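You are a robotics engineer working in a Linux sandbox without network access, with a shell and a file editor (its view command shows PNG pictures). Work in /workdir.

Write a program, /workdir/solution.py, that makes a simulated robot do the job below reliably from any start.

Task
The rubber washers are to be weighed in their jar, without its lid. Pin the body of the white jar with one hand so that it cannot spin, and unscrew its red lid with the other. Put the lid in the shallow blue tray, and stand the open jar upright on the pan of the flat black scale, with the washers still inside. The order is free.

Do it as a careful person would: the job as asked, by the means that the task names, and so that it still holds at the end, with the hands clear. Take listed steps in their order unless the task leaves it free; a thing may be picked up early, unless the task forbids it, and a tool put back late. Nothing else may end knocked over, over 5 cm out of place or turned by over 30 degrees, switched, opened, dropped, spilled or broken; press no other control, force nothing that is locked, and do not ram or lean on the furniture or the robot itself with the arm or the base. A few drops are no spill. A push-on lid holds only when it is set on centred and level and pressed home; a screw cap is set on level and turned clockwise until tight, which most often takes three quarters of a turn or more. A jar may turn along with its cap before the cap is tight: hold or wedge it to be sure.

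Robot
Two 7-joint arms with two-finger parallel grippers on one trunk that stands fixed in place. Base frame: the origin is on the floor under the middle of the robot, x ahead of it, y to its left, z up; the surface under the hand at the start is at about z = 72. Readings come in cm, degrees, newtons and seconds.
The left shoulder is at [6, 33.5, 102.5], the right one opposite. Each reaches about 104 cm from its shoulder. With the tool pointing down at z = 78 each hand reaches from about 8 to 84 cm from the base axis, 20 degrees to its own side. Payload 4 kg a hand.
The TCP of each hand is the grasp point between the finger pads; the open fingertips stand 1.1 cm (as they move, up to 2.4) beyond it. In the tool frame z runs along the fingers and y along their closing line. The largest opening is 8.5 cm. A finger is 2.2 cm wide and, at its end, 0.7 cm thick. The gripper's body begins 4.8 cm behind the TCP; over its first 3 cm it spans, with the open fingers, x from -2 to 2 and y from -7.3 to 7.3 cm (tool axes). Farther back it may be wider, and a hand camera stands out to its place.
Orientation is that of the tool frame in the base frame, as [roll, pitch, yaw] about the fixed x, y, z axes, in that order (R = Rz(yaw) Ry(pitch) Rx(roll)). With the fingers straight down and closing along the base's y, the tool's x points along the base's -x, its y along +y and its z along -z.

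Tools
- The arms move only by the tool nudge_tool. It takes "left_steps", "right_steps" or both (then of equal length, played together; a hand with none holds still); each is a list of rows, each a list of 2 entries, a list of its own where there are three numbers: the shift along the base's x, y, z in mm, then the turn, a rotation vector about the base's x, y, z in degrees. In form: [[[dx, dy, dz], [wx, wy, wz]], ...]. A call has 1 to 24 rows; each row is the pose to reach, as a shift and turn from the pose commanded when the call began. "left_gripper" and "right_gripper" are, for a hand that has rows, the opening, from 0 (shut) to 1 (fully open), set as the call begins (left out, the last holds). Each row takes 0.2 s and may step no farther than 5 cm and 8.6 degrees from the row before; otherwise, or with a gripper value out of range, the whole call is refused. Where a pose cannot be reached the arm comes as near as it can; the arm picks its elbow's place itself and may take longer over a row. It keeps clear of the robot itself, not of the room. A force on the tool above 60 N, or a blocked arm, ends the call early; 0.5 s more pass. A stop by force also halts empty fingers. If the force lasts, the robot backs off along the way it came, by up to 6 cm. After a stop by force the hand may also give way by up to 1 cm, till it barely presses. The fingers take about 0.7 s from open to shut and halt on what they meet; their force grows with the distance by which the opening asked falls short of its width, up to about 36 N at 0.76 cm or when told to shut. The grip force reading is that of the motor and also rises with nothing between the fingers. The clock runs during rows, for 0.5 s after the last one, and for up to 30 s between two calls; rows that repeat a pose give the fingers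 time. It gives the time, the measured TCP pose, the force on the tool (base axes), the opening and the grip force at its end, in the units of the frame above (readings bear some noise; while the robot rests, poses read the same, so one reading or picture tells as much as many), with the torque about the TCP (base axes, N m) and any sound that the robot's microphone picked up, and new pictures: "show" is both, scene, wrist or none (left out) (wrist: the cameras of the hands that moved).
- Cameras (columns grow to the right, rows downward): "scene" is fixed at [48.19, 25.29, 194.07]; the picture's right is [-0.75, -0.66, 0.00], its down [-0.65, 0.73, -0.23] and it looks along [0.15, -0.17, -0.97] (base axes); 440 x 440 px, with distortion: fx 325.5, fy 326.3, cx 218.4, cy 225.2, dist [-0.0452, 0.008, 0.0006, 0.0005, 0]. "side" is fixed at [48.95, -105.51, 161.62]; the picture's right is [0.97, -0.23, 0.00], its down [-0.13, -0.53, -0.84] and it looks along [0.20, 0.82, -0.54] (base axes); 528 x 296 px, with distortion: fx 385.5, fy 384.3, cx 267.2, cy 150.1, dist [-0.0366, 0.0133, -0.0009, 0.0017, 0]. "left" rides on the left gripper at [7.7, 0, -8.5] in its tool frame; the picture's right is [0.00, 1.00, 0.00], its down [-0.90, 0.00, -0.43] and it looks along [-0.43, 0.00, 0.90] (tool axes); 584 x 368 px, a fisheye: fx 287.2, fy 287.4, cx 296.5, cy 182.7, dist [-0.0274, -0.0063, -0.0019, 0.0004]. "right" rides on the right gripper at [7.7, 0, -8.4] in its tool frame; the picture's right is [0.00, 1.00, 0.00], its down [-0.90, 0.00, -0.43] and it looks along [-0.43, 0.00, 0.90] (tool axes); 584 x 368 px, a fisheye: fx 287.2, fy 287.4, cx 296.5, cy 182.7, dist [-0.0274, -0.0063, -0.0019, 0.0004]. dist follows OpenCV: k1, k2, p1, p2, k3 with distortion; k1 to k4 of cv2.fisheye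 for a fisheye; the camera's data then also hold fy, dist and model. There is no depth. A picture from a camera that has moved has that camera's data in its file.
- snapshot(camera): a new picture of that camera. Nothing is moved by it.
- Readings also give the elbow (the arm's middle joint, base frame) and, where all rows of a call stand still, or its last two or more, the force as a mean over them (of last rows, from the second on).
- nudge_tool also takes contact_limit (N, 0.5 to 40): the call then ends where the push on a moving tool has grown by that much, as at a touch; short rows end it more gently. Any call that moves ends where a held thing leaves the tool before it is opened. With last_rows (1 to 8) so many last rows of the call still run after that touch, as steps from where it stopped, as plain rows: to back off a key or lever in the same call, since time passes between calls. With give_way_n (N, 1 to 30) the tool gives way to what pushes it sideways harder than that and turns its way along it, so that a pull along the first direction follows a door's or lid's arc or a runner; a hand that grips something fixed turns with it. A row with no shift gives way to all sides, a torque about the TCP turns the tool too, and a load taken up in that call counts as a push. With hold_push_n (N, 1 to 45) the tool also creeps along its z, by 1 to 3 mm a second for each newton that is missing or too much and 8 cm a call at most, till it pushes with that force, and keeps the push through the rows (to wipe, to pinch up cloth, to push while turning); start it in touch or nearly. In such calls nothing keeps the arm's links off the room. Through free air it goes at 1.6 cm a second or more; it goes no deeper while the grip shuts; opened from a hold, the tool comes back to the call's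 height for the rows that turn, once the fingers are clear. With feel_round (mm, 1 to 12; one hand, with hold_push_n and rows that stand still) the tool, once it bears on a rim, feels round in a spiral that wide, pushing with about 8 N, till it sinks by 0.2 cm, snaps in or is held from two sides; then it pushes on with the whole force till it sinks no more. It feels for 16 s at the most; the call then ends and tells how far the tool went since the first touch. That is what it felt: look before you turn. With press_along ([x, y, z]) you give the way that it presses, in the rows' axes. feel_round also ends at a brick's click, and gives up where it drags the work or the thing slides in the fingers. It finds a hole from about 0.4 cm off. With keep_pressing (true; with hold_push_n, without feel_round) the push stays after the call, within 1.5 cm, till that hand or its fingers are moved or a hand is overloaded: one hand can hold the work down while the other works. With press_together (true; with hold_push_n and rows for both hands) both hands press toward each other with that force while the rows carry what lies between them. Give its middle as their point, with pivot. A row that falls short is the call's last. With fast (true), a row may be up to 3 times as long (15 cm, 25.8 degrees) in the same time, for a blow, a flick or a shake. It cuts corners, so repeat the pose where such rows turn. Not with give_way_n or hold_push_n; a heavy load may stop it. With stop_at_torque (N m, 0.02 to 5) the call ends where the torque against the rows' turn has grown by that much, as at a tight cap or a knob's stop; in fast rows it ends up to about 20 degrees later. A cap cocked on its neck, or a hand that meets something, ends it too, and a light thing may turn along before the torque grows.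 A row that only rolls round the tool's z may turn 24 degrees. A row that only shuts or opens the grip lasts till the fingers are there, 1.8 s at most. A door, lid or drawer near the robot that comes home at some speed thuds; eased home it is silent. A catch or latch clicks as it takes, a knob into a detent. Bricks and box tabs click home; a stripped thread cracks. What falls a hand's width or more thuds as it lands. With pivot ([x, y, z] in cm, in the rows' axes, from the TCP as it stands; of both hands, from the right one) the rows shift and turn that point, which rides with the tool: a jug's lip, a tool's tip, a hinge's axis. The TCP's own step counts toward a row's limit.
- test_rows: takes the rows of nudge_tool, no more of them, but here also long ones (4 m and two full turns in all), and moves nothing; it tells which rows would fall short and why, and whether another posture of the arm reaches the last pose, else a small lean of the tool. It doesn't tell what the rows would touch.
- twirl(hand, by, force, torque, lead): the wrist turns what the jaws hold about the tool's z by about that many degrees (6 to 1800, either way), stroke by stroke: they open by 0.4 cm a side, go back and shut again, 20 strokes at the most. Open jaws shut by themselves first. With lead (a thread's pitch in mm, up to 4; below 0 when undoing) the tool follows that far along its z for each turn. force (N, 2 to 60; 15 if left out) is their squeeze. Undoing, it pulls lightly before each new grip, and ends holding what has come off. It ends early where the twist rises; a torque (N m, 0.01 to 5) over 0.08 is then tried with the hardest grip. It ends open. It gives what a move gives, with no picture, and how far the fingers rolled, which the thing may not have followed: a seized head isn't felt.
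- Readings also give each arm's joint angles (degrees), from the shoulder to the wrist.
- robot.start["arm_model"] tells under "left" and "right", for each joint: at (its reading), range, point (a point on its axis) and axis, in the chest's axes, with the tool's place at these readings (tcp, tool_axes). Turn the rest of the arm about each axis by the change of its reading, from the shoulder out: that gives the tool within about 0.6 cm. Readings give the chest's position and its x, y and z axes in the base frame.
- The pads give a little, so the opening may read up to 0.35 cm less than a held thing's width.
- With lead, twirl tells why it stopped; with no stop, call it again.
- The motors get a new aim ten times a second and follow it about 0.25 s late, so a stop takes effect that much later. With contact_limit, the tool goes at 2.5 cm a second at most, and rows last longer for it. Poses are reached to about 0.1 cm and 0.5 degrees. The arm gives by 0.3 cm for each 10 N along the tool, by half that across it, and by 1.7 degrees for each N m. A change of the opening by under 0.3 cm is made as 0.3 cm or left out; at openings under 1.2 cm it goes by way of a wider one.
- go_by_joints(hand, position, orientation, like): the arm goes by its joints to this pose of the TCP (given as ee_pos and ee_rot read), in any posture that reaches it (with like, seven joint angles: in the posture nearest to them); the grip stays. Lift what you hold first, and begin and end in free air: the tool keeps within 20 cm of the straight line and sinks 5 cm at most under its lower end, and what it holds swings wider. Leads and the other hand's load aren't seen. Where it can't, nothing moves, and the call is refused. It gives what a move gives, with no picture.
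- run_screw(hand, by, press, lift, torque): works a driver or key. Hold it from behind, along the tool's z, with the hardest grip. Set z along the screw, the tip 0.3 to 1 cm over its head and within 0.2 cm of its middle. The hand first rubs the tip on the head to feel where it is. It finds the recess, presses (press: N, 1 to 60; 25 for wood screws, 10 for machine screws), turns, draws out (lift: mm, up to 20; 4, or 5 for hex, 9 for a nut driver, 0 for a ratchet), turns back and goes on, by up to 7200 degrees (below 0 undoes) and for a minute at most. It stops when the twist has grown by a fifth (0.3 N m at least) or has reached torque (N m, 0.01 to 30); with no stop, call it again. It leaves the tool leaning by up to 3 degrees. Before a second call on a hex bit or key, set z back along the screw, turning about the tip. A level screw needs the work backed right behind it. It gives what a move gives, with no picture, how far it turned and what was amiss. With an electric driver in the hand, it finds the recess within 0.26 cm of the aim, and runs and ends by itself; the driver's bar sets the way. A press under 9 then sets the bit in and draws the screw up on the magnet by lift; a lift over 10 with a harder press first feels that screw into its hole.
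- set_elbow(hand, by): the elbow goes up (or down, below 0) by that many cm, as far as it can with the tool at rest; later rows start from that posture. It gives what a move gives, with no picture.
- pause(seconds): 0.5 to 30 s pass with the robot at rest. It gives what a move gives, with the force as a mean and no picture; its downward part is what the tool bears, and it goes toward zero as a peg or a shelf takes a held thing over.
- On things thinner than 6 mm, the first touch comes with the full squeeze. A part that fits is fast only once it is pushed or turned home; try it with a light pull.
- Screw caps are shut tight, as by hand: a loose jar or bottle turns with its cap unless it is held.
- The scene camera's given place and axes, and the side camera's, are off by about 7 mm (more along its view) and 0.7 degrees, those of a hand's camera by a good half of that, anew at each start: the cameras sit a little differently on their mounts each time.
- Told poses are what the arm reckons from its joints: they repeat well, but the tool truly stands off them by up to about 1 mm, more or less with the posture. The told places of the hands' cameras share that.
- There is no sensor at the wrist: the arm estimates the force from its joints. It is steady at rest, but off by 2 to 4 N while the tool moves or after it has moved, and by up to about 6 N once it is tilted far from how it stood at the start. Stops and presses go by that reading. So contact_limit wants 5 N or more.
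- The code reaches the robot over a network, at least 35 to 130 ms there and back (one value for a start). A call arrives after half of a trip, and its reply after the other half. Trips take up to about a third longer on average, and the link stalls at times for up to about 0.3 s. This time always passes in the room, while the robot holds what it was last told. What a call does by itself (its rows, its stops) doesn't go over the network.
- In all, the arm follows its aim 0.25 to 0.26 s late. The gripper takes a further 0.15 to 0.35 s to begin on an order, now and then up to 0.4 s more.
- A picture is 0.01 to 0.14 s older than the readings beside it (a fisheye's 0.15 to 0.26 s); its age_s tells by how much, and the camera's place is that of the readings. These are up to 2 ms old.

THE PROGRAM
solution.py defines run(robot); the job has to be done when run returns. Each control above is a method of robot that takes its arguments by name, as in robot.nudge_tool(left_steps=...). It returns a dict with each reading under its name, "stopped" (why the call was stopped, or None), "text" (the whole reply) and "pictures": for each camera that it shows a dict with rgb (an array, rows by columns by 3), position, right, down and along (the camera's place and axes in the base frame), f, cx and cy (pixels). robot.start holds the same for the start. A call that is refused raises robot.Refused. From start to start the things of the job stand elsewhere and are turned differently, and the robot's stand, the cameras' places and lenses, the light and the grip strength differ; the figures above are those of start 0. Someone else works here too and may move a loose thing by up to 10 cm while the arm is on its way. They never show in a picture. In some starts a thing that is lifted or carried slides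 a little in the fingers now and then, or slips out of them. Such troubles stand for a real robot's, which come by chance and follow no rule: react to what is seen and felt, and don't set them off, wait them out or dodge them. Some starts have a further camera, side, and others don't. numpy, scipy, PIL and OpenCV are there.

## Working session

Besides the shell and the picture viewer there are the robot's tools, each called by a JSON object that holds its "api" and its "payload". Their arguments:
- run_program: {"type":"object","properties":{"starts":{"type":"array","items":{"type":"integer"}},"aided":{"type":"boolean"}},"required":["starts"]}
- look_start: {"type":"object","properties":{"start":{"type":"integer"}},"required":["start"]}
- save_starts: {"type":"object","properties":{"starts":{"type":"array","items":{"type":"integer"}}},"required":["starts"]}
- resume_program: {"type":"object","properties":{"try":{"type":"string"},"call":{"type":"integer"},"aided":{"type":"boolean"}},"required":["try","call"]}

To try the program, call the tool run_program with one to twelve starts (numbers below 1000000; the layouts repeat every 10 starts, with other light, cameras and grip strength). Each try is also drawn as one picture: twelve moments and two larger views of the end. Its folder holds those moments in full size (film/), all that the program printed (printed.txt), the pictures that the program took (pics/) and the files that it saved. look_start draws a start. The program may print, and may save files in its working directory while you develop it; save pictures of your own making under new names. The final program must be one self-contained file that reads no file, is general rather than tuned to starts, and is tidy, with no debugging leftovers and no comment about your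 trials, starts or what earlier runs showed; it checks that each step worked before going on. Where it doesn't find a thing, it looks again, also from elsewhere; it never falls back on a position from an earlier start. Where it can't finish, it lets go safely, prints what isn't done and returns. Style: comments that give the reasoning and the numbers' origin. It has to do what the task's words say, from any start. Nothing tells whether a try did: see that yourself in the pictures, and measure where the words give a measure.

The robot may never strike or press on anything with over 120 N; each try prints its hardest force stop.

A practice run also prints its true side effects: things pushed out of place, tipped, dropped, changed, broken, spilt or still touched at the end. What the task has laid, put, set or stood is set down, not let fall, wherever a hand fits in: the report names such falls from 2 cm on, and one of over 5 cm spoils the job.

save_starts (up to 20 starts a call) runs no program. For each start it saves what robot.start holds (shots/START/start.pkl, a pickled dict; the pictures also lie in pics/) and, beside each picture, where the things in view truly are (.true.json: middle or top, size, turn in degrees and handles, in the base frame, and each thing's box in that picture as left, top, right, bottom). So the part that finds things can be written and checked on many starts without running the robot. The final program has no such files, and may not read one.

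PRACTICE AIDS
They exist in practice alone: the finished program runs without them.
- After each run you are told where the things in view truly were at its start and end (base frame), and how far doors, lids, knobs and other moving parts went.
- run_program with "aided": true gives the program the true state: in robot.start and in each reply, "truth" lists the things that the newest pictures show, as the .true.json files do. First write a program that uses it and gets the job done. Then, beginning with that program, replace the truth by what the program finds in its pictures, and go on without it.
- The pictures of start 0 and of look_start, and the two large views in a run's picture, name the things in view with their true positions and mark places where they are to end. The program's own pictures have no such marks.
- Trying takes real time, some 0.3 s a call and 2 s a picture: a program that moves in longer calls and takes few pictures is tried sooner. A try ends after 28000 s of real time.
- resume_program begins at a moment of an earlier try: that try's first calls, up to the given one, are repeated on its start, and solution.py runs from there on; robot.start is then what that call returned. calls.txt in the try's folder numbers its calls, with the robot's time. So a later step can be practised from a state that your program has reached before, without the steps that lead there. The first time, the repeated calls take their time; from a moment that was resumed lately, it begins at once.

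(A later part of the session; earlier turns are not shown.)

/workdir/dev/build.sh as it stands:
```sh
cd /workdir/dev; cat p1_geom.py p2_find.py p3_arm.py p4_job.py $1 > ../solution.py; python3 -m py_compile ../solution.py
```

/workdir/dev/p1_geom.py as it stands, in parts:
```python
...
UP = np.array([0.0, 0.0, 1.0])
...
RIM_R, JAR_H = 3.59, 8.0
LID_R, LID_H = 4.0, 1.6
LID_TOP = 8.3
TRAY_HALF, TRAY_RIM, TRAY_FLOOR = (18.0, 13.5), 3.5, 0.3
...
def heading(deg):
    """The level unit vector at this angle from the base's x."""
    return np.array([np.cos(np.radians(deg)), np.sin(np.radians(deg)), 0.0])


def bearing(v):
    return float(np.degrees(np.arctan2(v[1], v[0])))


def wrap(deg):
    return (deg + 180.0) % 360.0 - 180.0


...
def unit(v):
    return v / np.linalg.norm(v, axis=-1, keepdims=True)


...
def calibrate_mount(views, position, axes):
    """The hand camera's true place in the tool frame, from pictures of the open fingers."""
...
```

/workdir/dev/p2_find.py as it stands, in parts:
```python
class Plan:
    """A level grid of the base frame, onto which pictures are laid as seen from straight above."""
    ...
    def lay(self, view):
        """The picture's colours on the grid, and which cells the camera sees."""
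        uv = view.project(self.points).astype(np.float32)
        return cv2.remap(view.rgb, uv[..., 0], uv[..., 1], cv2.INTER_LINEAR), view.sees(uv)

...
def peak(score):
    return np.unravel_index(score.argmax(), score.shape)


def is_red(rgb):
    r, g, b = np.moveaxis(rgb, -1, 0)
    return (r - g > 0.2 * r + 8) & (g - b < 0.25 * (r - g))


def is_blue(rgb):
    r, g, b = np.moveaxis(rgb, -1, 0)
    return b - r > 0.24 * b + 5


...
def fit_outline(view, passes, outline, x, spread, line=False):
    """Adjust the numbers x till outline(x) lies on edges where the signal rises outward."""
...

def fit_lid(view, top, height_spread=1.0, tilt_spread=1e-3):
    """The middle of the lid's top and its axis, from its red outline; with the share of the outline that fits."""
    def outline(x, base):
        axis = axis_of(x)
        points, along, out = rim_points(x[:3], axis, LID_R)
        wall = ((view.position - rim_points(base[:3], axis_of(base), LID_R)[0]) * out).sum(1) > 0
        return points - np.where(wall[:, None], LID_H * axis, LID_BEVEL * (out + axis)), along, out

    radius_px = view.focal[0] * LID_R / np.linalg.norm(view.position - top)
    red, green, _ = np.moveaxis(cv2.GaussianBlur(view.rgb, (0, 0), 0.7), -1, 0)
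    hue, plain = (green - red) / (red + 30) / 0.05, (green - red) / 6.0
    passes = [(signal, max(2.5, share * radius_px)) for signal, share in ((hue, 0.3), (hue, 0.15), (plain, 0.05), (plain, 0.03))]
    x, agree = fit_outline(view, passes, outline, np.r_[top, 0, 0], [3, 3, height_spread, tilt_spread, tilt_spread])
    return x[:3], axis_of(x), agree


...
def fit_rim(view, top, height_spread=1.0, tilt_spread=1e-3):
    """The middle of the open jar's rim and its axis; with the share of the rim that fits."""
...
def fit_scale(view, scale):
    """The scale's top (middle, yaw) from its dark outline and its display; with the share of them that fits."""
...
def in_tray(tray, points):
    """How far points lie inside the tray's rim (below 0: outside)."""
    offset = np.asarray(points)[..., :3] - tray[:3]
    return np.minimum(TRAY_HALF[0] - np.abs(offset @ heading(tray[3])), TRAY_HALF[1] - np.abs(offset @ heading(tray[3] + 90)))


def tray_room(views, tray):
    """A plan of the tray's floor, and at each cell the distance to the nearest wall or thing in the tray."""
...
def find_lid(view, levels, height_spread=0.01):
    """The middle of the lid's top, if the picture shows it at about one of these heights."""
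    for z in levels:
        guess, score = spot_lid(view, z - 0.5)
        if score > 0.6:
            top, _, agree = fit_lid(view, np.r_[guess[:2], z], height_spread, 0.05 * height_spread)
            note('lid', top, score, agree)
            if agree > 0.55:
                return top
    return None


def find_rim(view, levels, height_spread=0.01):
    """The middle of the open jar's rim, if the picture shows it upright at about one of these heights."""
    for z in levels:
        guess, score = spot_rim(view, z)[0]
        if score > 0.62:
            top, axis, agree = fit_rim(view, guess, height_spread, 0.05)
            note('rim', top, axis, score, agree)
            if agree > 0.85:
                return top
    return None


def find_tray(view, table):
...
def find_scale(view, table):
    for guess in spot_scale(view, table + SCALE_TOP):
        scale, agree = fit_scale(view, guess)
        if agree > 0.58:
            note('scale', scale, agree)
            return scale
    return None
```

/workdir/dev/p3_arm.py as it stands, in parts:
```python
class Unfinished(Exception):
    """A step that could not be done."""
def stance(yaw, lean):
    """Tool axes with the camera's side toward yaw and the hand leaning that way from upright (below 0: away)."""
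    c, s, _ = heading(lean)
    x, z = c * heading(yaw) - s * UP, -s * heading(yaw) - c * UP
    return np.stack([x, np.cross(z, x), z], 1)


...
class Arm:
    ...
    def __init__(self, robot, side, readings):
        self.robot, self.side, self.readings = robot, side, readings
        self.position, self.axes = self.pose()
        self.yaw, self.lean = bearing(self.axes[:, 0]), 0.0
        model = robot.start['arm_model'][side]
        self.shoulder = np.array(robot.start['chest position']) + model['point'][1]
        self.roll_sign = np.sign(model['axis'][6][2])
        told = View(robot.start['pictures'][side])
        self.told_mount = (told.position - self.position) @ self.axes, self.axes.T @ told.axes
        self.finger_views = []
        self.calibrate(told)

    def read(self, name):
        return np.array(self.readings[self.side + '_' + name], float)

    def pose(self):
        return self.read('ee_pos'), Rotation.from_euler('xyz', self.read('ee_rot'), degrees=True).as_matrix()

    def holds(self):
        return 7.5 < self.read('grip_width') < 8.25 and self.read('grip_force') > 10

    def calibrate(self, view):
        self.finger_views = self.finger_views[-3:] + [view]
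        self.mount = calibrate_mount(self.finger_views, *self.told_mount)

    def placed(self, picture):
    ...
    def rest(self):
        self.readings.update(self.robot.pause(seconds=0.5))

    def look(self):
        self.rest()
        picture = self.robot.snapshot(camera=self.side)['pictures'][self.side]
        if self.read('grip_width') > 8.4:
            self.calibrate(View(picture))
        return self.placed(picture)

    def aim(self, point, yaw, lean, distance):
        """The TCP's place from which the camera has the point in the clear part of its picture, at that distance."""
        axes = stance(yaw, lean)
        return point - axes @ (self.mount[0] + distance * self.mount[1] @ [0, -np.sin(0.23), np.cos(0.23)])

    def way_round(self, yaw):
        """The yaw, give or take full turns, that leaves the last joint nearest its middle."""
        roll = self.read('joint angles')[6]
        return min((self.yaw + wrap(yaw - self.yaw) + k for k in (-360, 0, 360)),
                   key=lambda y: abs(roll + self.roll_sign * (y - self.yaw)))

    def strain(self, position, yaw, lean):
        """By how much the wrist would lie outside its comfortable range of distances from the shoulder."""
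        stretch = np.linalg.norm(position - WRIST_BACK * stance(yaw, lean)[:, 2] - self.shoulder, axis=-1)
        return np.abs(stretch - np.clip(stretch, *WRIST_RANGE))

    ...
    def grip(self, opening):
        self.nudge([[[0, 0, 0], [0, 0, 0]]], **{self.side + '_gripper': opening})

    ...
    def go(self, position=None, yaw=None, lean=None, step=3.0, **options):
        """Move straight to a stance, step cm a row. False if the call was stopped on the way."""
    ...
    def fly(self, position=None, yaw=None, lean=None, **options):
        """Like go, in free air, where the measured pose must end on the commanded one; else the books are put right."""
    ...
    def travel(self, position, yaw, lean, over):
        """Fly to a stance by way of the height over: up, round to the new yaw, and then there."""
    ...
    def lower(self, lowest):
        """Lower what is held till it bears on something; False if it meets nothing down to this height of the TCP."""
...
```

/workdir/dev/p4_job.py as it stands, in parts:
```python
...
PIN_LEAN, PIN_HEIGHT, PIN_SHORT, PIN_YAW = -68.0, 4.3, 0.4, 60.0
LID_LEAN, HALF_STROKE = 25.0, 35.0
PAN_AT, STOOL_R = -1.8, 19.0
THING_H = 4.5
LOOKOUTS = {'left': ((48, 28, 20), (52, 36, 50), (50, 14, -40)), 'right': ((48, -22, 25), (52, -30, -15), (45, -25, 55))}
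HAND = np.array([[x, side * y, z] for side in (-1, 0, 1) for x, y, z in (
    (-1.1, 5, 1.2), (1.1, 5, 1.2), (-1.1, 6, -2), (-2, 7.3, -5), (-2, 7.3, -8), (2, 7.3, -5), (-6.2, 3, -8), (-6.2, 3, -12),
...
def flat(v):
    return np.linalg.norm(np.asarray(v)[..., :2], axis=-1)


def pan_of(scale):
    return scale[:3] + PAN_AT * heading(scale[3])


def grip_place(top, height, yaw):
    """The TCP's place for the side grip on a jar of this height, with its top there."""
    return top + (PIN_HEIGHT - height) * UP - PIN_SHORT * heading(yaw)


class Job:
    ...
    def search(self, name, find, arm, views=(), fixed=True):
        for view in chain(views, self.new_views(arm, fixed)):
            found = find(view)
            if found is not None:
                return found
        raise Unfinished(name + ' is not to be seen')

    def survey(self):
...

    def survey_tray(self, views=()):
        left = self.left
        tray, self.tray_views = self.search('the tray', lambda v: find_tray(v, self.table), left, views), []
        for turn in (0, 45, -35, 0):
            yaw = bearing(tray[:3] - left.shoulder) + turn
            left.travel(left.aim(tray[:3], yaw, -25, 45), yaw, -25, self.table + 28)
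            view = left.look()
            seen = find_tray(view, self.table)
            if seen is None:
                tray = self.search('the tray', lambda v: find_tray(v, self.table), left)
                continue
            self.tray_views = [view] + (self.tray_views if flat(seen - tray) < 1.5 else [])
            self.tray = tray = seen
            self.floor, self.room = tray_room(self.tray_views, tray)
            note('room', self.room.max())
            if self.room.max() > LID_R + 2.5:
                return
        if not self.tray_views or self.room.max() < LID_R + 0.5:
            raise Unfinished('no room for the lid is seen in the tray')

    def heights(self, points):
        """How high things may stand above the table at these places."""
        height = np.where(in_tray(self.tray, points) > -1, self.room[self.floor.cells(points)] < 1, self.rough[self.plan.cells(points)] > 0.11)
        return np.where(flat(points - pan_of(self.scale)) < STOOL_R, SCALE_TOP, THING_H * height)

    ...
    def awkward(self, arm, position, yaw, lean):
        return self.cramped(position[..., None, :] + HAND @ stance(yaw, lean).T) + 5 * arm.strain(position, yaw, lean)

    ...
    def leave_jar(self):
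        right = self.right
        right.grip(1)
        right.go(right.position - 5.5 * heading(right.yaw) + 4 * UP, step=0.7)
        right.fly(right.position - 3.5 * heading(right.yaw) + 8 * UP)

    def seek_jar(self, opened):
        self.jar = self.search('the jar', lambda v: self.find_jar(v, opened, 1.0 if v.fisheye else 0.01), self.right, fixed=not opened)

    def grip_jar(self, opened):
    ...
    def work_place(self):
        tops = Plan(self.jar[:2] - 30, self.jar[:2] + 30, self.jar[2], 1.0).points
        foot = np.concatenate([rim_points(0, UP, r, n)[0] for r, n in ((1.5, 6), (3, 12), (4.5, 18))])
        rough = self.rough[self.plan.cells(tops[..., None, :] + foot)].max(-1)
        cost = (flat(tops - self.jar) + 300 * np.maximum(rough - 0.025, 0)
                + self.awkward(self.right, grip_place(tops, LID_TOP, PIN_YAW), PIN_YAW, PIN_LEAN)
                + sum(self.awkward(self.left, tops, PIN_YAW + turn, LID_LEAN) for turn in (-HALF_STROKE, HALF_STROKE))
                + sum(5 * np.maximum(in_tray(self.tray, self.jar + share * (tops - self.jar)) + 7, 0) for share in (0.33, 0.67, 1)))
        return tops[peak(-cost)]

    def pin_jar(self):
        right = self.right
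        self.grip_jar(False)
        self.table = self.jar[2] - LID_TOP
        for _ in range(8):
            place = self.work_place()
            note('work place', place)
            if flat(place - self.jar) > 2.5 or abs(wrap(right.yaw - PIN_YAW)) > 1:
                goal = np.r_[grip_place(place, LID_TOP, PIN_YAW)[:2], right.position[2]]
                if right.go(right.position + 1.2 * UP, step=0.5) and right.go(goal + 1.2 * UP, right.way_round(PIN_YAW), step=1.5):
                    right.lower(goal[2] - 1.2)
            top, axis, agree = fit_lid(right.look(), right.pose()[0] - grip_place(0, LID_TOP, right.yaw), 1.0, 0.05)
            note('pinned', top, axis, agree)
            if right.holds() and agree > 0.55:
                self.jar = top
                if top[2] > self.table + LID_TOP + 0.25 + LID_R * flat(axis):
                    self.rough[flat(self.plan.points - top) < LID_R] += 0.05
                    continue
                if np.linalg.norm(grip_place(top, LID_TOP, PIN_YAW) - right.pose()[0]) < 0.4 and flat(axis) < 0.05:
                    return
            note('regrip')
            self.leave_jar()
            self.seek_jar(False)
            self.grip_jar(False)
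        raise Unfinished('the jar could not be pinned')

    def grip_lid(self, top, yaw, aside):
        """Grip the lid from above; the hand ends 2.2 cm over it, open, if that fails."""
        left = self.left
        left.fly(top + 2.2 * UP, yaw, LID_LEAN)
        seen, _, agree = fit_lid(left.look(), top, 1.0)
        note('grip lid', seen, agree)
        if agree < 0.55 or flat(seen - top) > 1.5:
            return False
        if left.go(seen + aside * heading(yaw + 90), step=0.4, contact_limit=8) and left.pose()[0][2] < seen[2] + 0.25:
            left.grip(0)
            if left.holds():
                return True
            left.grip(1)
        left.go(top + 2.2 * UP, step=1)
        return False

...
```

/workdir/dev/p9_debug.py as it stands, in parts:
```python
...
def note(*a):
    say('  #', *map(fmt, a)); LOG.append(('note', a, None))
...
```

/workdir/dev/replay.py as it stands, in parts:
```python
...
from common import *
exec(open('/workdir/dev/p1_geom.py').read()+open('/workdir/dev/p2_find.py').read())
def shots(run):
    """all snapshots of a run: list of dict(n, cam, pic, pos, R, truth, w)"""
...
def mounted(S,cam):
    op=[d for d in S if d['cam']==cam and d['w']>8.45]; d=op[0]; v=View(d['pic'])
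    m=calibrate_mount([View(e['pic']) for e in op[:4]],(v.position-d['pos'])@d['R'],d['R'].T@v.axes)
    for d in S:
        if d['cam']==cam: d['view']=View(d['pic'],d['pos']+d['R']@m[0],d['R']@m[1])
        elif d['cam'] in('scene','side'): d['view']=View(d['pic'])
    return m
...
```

```bash
cd /workdir/dev; cp p4_job.py old_job2.py; python3 - <<'E'
s=open('p3_arm.py').read()
s=s.replace("""        self.finger_views = []
        self.calibrate(told)
""","""        self.finger_views, self.mount_fits = [], -1.0
        self.calibrate(told)
""")
s=s.replace("""        self.finger_views = self.finger_views[-3:] + [view]
        self.mount = calibrate_mount(self.finger_views, *self.told_mount)
""","""        if self.mount_fits < 0.97:
            *mount, fits = calibrate_mount(self.finger_views + [view], *self.told_mount)
            note('mount', self.side, mount[0] - self.told_mount[0], fits)
            if fits > self.mount_fits:
                self.finger_views.append(view)
                self.mount, self.mount_fits = mount, fits
""")
open('p3_arm.py','w').write(s)
s=open('p4_job.py').read()
a=s.index("    def survey_tray"); b=s.index("    def heights")
s=s[:a]+'''    def view_tray(self, tray, turn=0):
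        left = self.left
        yaw = bearing(tray[:3] - left.shoulder) + turn
        left.travel(left.aim(tray[:3], yaw, -25, 45), yaw, -25, self.table + 28)
        return left.look()

    def survey_tray(self, views=()):
        left = self.left
        tray, self.tray_views = self.search('the tray', lambda v: find_tray(v, self.table), left, views), []
        for turn in (0, 45, -35, 0):
            view = self.view_tray(tray, turn)
            seen = find_tray(view, self.table)
            if seen is None:
                tray = self.search('the tray', lambda v: find_tray(v, self.table), left)
                continue
            self.tray_views = [view] + (self.tray_views if flat(seen - tray) < 1.5 else [])
            self.tray = tray = seen
            self.floor, self.room = tray_room(self.tray_views, tray)
            note('room', self.room.max())
            if self.room.max() > LID_R + 2.5:
                return
        if not self.tray_views or self.room.max() < LID_R + 0.5:
            raise Unfinished('no room for the lid is seen in the tray')

'''+s[b:]
s=s.replace("""        cost = (flat(tops - self.jar) + 300 * np.maximum(rough - 0.025, 0)
                + self.awkward(self.right, grip_place(tops, LID_TOP, PIN_YAW), PIN_YAW, PIN_LEAN)
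""","""        grips = grip_place(tops, LID_TOP, PIN_YAW)
        cost = (flat(tops - self.jar) + 300 * np.maximum(rough - 0.025, 0)
                + self.awkward(self.right, grips, PIN_YAW, PIN_LEAN)
                + 2 * self.right.strain(grips - 9 * heading(PIN_YAW) + 12 * UP, PIN_YAW, PIN_LEAN)
""")
a=s.index("    def grip_lid")
s=s[:a]+'''    def grip_lid(self, top, yaw, lean, depth, misses):
        """Grip the lid from above, with the TCP this far under its top; the hand ends over it, open, if that fails."""
        left = self.left
        left.fly(top + 2.2 * UP, yaw, lean)
        seen, _, agree = fit_lid(left.look(), top, stance(yaw, lean - LID_LEAN)[:, 2] * -1)
        note('grip lid', seen, agree, depth)
        if agree < 0.55 or flat(seen - top) > 1.5:
            return None
        goal = seen - depth * UP + (0, 0.25, -0.25)[misses % 3] * heading(yaw + 90)
        if left.go(goal, step=0.4, contact_limit=8) and left.pose()[0][2] < goal[2] + 0.25:
            left.grip(0)
            if left.holds():
                return seen
            left.grip(1)
        left.go(top + 2.2 * UP, step=1)
        return None

    def lid_gives(self, lift):
        left, right = self.left, self.right
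        start, level = left.position, right.pose()[0][2]
        arrived = left.go(start + lift * UP, step=0.3, **({'contact_limit': 8} if lift > 1 else {}))
        left.rest()
        note('pull', right.pose()[0][2] - level)
        return arrived and left.holds() and right.pose()[0][2] < level + 0.08

    def unscrew(self):
        left, top, free, misses = self.left, None, False, 0
        middle = left.way_round(PIN_YAW)
        for _ in range(20):
            if top is None:
                left.travel(self.jar + 6 * heading(PIN_YAW) + 12 * UP, middle, LID_LEAN, self.table + 20)
                top = find_lid(left.look(), [self.jar[2]], 1.0)
                if top is None or top[2] < self.jar[2] - 2:
                    if self.rim_in_hand(self.right.look()) is not None:
                        return
                    top = self.jar
            if free:
                top = self.grip_lid(top, middle, LID_LEAN, CARRY_DEPTH / (1 + misses), misses)
            else:
                top = self.grip_lid(top, middle - HALF_STROKE, LID_LEAN, 0, misses)
            if top is None:
                misses += 1
                continue
            if not free:
                left.go(left.position + 0.07 * UP, middle + HALF_STROKE)
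            start, was_free, free = left.position, free, self.lid_gives(0.6)
            if was_free:
                if free and self.lid_gives(2.0) and left.go(left.position + 11 * heading(PIN_YAW), step=1.5) and left.holds():
                    return
                free, misses, top = False, misses + 1, None
            if left.holds() and flat(left.position - start) < 1:
                left.go(start, step=0.3, contact_limit=12)
            left.grip(1)
            left.go(np.r_[left.position[:2], max(left.position[2], self.jar[2] + 2.6)], step=1)
        raise Unfinished('the lid does not come off')

    def lid_yaw(self, top):
        left = self.left
        return left.way_round(min(np.arange(-90.0, 131, 10), key=lambda y: self.awkward(left, top, y, LID_LEAN) + 0.02 * abs(y - PIN_YAW)
                                  + 3 * max(22 - flat(top + 15 * heading(y) - self.right.position), 0)))

    def lay_lid(self):
        left = self.left
        for attempt in range(4):
            spot = self.floor.points[peak(cv2.GaussianBlur(self.room, (0, 0), 3))]
            spot[2] = self.table + TRAY_FLOOR
            yaw, carry = self.lid_yaw(spot + LID_H * UP), self.table + THING_H + 1.5 + LID_H
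            note('lid place', spot, wrap(yaw))
            for position in (np.r_[left.position[:2], max(carry, left.position[2])], np.r_[spot[:2], carry]):
                if left.holds():
                    left.fly(position, yaw if position[0] == spot[0] else None, LID_LEAN, step=2)
            view = left.look()
            if not left.holds():
                return
            landing = Plan(spot[:2] - 5, spot[:2] + 5, spot[2], 0.25)
            rgb, seen = landing.lay(view)
            rgb = rgb[seen & (flat(landing.points - spot) < LID_R + 0.5)]
            note('landing', is_blue(rgb).mean(), is_red(rgb).mean())
            if (is_blue(rgb) | is_red(rgb)).mean() > 0.9 or attempt > 1:
                left.go(spot + (LID_H + 0.8) * UP, step=0.5, contact_limit=6)
                if left.lower(spot[2] + LID_H - 0.8) and left.position[2] < spot[2] + LID_H + 1.5:
                    left.grip(1)
                    left.go(left.position + 7 * UP, step=1)
                    top = find_lid(left.look(), [spot[2] + LID_H], 1.0)
                    self.lid_laid = top is not None and in_tray(self.tray, top) > LID_R - 0.5 and top[2] < spot[2] + LID_H + 0.8
                    return
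            if not left.holds():
                return
            self.survey_tray()
        raise Unfinished('the lid finds no rest in the tray')

    def fetch_lid(self, misses):
        left = self.left
        levels = [self.table + LID_H + z for z in (0, THING_H / 2, THING_H)]
        top = self.search('the lid', lambda v: find_lid(v, levels, 1.0), left)
        yaw = self.lid_yaw(top)
        left.travel(top + 12 * UP, yaw, LID_LEAN, self.table + 22)
        view = left.look()
        top = find_lid(view, [top[2]] + levels, 1.0)
        if top is None:
            return
        top, axis = lid_tilt(view, top)
        tilt = np.degrees(np.arccos(axis[2]))
        note('fallen', top, axis, tilt)
        yaw, lean = (left.way_round(bearing(-axis)), LID_LEAN - tilt) if tilt > 8 else (self.lid_yaw(top), LID_LEAN)
        left.fly(top + 9 * UP, yaw, lean)
        self.grip_lid(top, yaw, lean, -0.1, misses)

    def rim_in_hand(self, view):
        right = self.right
        held = right.position - grip_place(0, JAR_H, right.yaw)
        top, axis, agree = max((fit_rim(view, held - slid * UP, 1.0, 0.1) for slid in (0, 1.2, 2.4)), key=lambda f: f[2])
        note('in hand', top - held, axis, agree)
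        return top - right.position if agree > 0.7 and right.holds() else None

    def view_scale(self):
        right = self.right
        pan = pan_of(self.scale)
        yaw = bearing(pan - right.shoulder)
        places = [pan + (PIN_HEIGHT + HOVER) * UP - 27 * heading(yaw - aside) for aside in (38, 47, 56, 22)]
        for position in sorted(places, key=lambda p: right.strain(p, yaw, PIN_LEAN)):
            clear = position[2] if flat(pan - right.position) < STOOL_R + 9 else self.table + PIN_HEIGHT + THING_H
            if right.position[2] < clear - 0.2:
                right.fly(np.r_[right.position[:2], clear], step=1)
            if right.holds():
                right.fly(position, right.way_round(yaw), step=1.5)
            view = right.look()
            seen = find_scale(view, self.table)
            if seen is not None or not right.holds():
                self.scale = self.scale if seen is None else seen
                return view
        self.scale = self.search('the scale', lambda v: find_scale(v, self.table), self.left)
        return view

    def stand_jar(self):
        right = self.right
        for _ in range(6):
            if not right.holds() or self.rim_in_hand(right.look()) is None:
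                self.put_jar_down()
                self.seek_jar(True)
                self.grip_jar(True)
            rim = self.rim_in_hand(self.view_scale())
            if rim is None:
                continue
            pan = pan_of(self.scale)
            goal = pan + JAR_H * UP - rim
            if goal[2] + HOVER > right.position[2] + 0.4:
                right.fly(np.r_[right.position[:2], goal[2] + HOVER], step=1)
            if not right.fly(goal + HOVER * UP, right.way_round(bearing(pan - right.shoulder)), step=1.5):
                continue
            rim = self.rim_in_hand(right.look())
            if rim is None:
                continue
            goal = pan + JAR_H * UP - rim
            right.go(goal + 0.8 * UP, step=0.5, contact_limit=6)
            if right.lower(goal[2] - 1.0):
                note('contact', right.position[2] - goal[2])
                self.leave_jar()
                self.jar_stood = self.jar_on_pan()
                if self.jar_stood:
                    return
        raise Unfinished('the jar does not stand on the scale')

    def jar_on_pan(self):
        view = self.right.look()
        scale, agree = fit_scale(view, self.scale)
        note('scale check', scale, agree)
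        if agree < 0.35:
            scale = find_scale(view, self.table)
        self.scale = self.scale if scale is None else scale
        top = find_rim(view, [self.scale[2] + JAR_H], 1.0)
        return top is not None and flat(top - pan_of(self.scale)) < 2.5 and abs(top[2] - JAR_H - self.scale[2]) < 0.8

    def lid_left_tray(self):
        view = self.left.look()
        tray, top = find_tray(view, self.table), find_lid(view, [self.table + TRAY_FLOOR + LID_H], 1.0)
        return tray is not None and top is not None and in_tray(tray, top) < 0

    def put_jar_down(self):
        if self.right.holds():
            self.right.lower(self.table + PIN_HEIGHT - 1.2)
        self.leave_jar()

    def let_go(self):
        left, right = self.left, self.right
        if left.holds():
            if left.lean != LID_LEAN:
                left.fly(lean=LID_LEAN)
            left.lower(self.table + LID_H - 0.8)
        left.grip(1)
        left.fly(np.r_[left.position[:2], max(left.position[2], self.table + 28)])
        if right.read('grip_width') < 8.4:
            self.put_jar_down()

    def do(self):
        self.survey()
        self.pin_jar()
        self.unscrew()
        for misses in range(8):
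            if self.left.holds():
                self.lay_lid()
            self.left.grip(1)
            self.view_tray(self.tray)
            if not (self.jar_stood and self.jar_on_pan()):
                self.jar_stood = False
                self.stand_jar()
            if self.lid_laid and not self.lid_left_tray():
                return
            self.lid_laid = False
            self.fetch_lid(misses)
        raise Unfinished('the lid could not be picked up again')


def run(robot):
    job = Job(robot)
    try:
        job.do()
        print('The lid lies in the tray, and the open jar stands on the scale.')
    except (Unfinished, robot.Refused) as trouble:
        undone = [step for step, done in (('the lid in the tray', job.lid_laid), ('the open jar on the scale', job.jar_stood)) if not done]
        print('Stopped, as %s. Not done: %s.' % (trouble, ' and '.join(undone)))
        job.let_go()
'''
s=s.replace("THING_H = 4.5\n","THING_H = 4.5\nCARRY_DEPTH, HOVER = 0.65, 2.0\n")
s=s.replace("top, axis, agree = fit_lid(right.look(), right.pose()[0] - grip_place(0, LID_TOP, right.yaw), 1.0, 0.05)","top, axis, agree = fit_lid(right.look(), right.pose()[0] - grip_place(0, LID_TOP, right.yaw), tilt_spread=0.05)")
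open('p4_job.py','w').write(s)
s=open('p2_find.py').read()
s=s.replace("def fit_lid(view, top, height_spread=1.0, tilt_spread=1e-3):","def fit_lid(view, top, axis=UP, height_spread=1.0, tilt_spread=1e-3):")
s=s.replace("x, agree = fit_outline(view, passes, outline, np.r_[top, 0, 0], [3, 3, height_spread, tilt_spread, tilt_spread])","x, agree = fit_outline(view, passes, outline, np.r_[top, axis[:2] / axis[2]], [3, 3, height_spread, tilt_spread, tilt_spread])")
s=s.replace("fit_lid(view, np.r_[guess[:2], z], height_spread, 0.05 * height_spread)","fit_lid(view, np.r_[guess[:2], z], UP, height_spread, 0.05 * height_spread)")
s=s.replace("def find_rim(",'''def lid_tilt(view, top):
    """The middle of the top and the axis of a lid that may lie aslant."""
    guesses = [UP] + [unit(UP + 0.45 * heading(a)) for a in range(0, 360, 60)]
    fits = [fit_lid(view, top, axis, 1.0, 0.3) for axis in guesses]
    return max(fits, key=lambda f: f[2] - 0.1 * flat(f[1]))[:2]


def find_rim(''')
open('p2_find.py','w').write(s)
E
grep -n "fit_lid(" p2_find.py p4_job.py
```

```text
p2_find.py:94:def fit_lid(view, top, axis=UP, height_spread=1.0, tilt_spread=1e-3):
p2_find.py:264:            top, _, agree = fit_lid(view, np.r_[guess[:2], z], UP, height_spread, 0.05 * height_spread)
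p2_find.py:274:    fits = [fit_lid(view, top, axis, 1.0, 0.3) for axis in guesses]
p4_job.py:167:            top, axis, agree = fit_lid(right.look(), right.pose()[0] - grip_place(0, LID_TOP, right.yaw), tilt_spread=0.05)
p4_job.py:186:        seen, _, agree = fit_lid(left.look(), top, stance(yaw, lean - LID_LEAN)[:, 2] * -1)
```

```bash
cd /workdir/dev; python3 - <<'E'
s=open('p4_job.py').read()
def rep(a,b):
    global s
    assert s.count(a)==1,a
    s=s.replace(a,b)
rep("""                if free and self.lid_gives(2.0) and left.go(left.position + 11 * heading(PIN_YAW), step=1.5) and left.holds():
                    return
                free, misses, top = False, misses + 1, None
            if left.holds() and flat(left.position - start) < 1:
""","""                if free and self.lid_gives(2.4):
                    left.go(left.position + 11 * heading(PIN_YAW), step=1.5)
                    if left.holds():
                        return
                free, misses, top = False, misses + 1, None
            if left.holds():
""")
rep("""            for position in (np.r_[left.position[:2], max(carry, left.position[2])], np.r_[spot[:2], carry]):
                if left.holds():
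                    left.fly(position, yaw if position[0] == spot[0] else None, LID_LEAN, step=2)
""","""            if left.position[2] < carry:
                left.fly(np.r_[left.position[:2], carry], step=1)
            if left.holds():
                left.fly(np.r_[spot[:2], carry], yaw, LID_LEAN, step=2)
""")
rep("""            if flat(place - self.jar) > 2.5 or abs(wrap(right.yaw - PIN_YAW)) > 1:
""","""            carried = flat(place - self.jar) > 2.5 or abs(wrap(right.yaw - PIN_YAW)) > 1
            if carried:
""")
rep("""                if top[2] > self.table + LID_TOP + 0.25 + LID_R * flat(axis):
""","""                if top[2] > self.table + LID_TOP + 0.25 + LID_R * flat(axis) or (flat(axis) > 0.05 and not carried):
""")
rep("stance(yaw, lean - LID_LEAN)[:, 2] * -1","-stance(yaw, lean - LID_LEAN)[:, 2]")
open('p4_job.py','w').write(s)
E
sh build.sh p9_debug.py; cat > t_hand.py <<'E'
from replay import *
import re
for i in (0,10,11,12,13,14,15,16,17,18):
    S=shots(f'013_start{i}'); mounted(S,'right'); R=[d for d in S if d['cam']=='right']
    d=R[-1]; pan=np.array(d['truth']['kitchen scale pan']['top']); sc=np.r_[pan+1.8*heading(180),180]
    a=fit_scale(d['view'],sc+[.3,.3,0,1]); b=fit_scale(d['view'],sc+[0,5,0,1]); c=fit_scale(d['view'],sc+[5,0,0,1]); f=find_scale(d['view'],72)
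    d=R[-3]; yaw=bearing(d['R'][:,0]); held=d['pos']+3.7*UP+0.4*heading(yaw); tr=np.array(d['truth']['washer jar']['centre'])+4*UP
    r=[fit_rim(d['view'],held+s*UP,1.0,0.1) for s in(0,1.2,2.4)]
    print(i,np.round(a[0]-sc,1),round(a[1],2),'wrong',round(b[1],2),round(c[1],2),f is not None,'| rim',[(np.round(x[0]-tr,1).tolist(),round(x[2],2)) for x in r])
E
python3 t_hand.py
```

```text
0 [ 0.6  0.  -0.   0.8] 0.42 wrong 0.2 0.35 False | rim [([0.2, -0.0, 0.0], 0.99), ([0.1, -0.1, 0.7], 0.38), ([-0.4, 0.3, 1.8], 0.33)]
10 [ 0.7  0.  -0.   0.5] 0.42 wrong 0.14 0.37 False | rim [([0.1, 0.0, 0.0], 0.97), ([0.1, 0.0, 0.0], 0.96), ([-0.8, 0.1, 3.2], 0.25)]
11 [-0.1  0.1 -0.   0.8] 0.47 wrong 0.15 0.37 False | rim [([0.1, 0.0, -0.0], 1.0), ([0.1, 0.0, -0.0], 1.0), ([-0.3, -0.2, 1.9], 0.28)]
12 [-0.3 -0.1 -0.   0.5] 0.49 wrong 0.17 0.42 False | rim [([0.0, -0.1, 0.0], 0.99), ([0.0, -0.1, 0.0], 0.96), ([-0.2, 0.1, 3.4], 0.31)]
13 [ 0.   0.  -0.   0.5] 0.44 wrong 0.12 0.44 False | rim [([-0.0, -0.0, 0.1], 0.94), ([-0.0, -0.0, 0.1], 0.93), ([-0.8, -0.1, 3.4], 0.21)]
14 [ 0.1  0.  -0.   0.5] 0.47 wrong 0.17 0.37 False | rim [([0.1, -0.0, 0.0], 0.94), ([-0.3, -0.4, 1.0], 0.46), ([-0.3, -0.1, 1.8], 0.29)]
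15 [-0.1  0.1 -0.   0.9] 0.44 wrong 0.15 0.38 False | rim [([-0.0, -0.0, -0.1], 0.99), ([-0.0, -0.0, -0.1], 0.99), ([-0.5, 0.4, 2.0], 0.38)]
16 [ 0.1  0.2 -0.   0.8] 0.44 wrong 0.14 0.4 False | rim [([0.1, -0.0, 0.1], 0.96), ([0.1, -0.0, 0.1], 0.93), ([-0.9, 0.1, 3.2], 0.19)]
17 [-0.1 -0.1 -0.   0.5] 0.47 wrong 0.17 0.39 False | rim [([0.1, -0.1, -0.0], 0.99), ([0.1, -0.1, -0.0], 0.97), ([-0.5, -0.2, 3.0], 0.28)]
18 [-0.1  0.1 -0.   0.6] 0.47 wrong 0.12 0.4 False | rim [([0.0, 0.1, 0.0], 0.99), ([0.0, 0.1, 0.0], 0.96), ([-0.5, 0.0, 3.1], 0.25)]
```

```bash
cd /workdir/dev; python3 - <<'E'
s=open('p4_job.py').read()
def rep(a,b):
    global s
    assert s.count(a)==1,a
    s=s.replace(a,b)
a=s.index("    def view_scale"); b=s.index("    def stand_jar")
s=s[:a]+'''    def beside_scale(self):
        pan = pan_of(self.scale)
        yaw = self.right.way_round(bearing(pan - self.right.shoulder))
        places = [pan + (PIN_HEIGHT + HOVER) * UP - 27 * heading(yaw - aside) for aside in (38, 47, 56, 22)]
        return sorted(places, key=lambda p: self.right.strain(p, yaw, PIN_LEAN)), yaw

    def carry_to_scale(self):
        right = self.right
        places, yaw = self.beside_scale()
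        for position in places:
            clear = position[2] if flat(self.scale[:3] - right.position) < STOOL_R + 7 else self.table + PIN_HEIGHT + THING_H
            if right.position[2] < clear - 0.2:
                right.fly(np.r_[right.position[:2], clear], step=1)
            if right.holds():
                right.fly(position, yaw, step=1.5)
            view = right.look()
            seen = find_scale(view, self.table)
            if seen is not None or not right.holds():
                self.scale = self.scale if seen is None else seen
                return view
        self.scale = self.search('the scale', lambda v: find_scale(v, self.table), self.left)
        return view

'''+s[b:]
rep("self.rim_in_hand(self.view_scale())","self.rim_in_hand(self.carry_to_scale())")
a=s.index("    def jar_on_pan"); b=s.index("    def lid_left_tray")
s=s[:a]+'''    def jar_on_pan(self):
        places, yaw = self.beside_scale()
        self.right.fly(places[0] + 8 * UP, yaw)
        view = self.right.look()
        scale = find_scale(view, self.table)
        self.scale = self.scale if scale is None else scale
        top = find_rim(view, [self.scale[2] + JAR_H], 1.0)
        note('on pan', scale is not None, top is not None and top - pan_of(self.scale))
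        return top is not None and flat(top - pan_of(self.scale)) < 2.5 and abs(top[2] - JAR_H - self.scale[2]) < 0.8

'''+s[b:]
open('p4_job.py','w').write(s)
E
sh build.sh p9_debug.py; cat > rep.py <<'E'
import sys,glob,re
for f in sorted(glob.glob(f'/workdir/runs/{sys.argv[1]}_*/trace.txt'),key=lambda f:int(re.search(r'start(\d+)',f)[1])):
    T=open(f).read().splitlines()
    c=lambda k:sum(k in l for l in T)
    n=max(int(l.split()[0]) for l in T if l[0].isdigit())
    print(f.split('/')[-2],n,' '.join(f'{k.strip("# ")}={c(k)}' for k,usual in(('# regrip',0),('# resync',0),('# work place',1),('# grip yaw',1),('# grip lid',5),('# room',1),('# landing',1),('# contact',1),('# fallen',0),('EXTRA',1),('CRASH',0)) if c(k)!=usual),[l[11:] for l in T if '# on pan' in l],open(f.replace('trace','printed')).read().strip()[:200].replace('The lid lies in the tray, and the open jar stands on the scale.','OK'))
    for l in T:
        if 'STOP' in l and 'STOP touch' not in l: print('    ',l[:30],l[l.find('STOP'):][:120])
E
```

```text
(no output)
```

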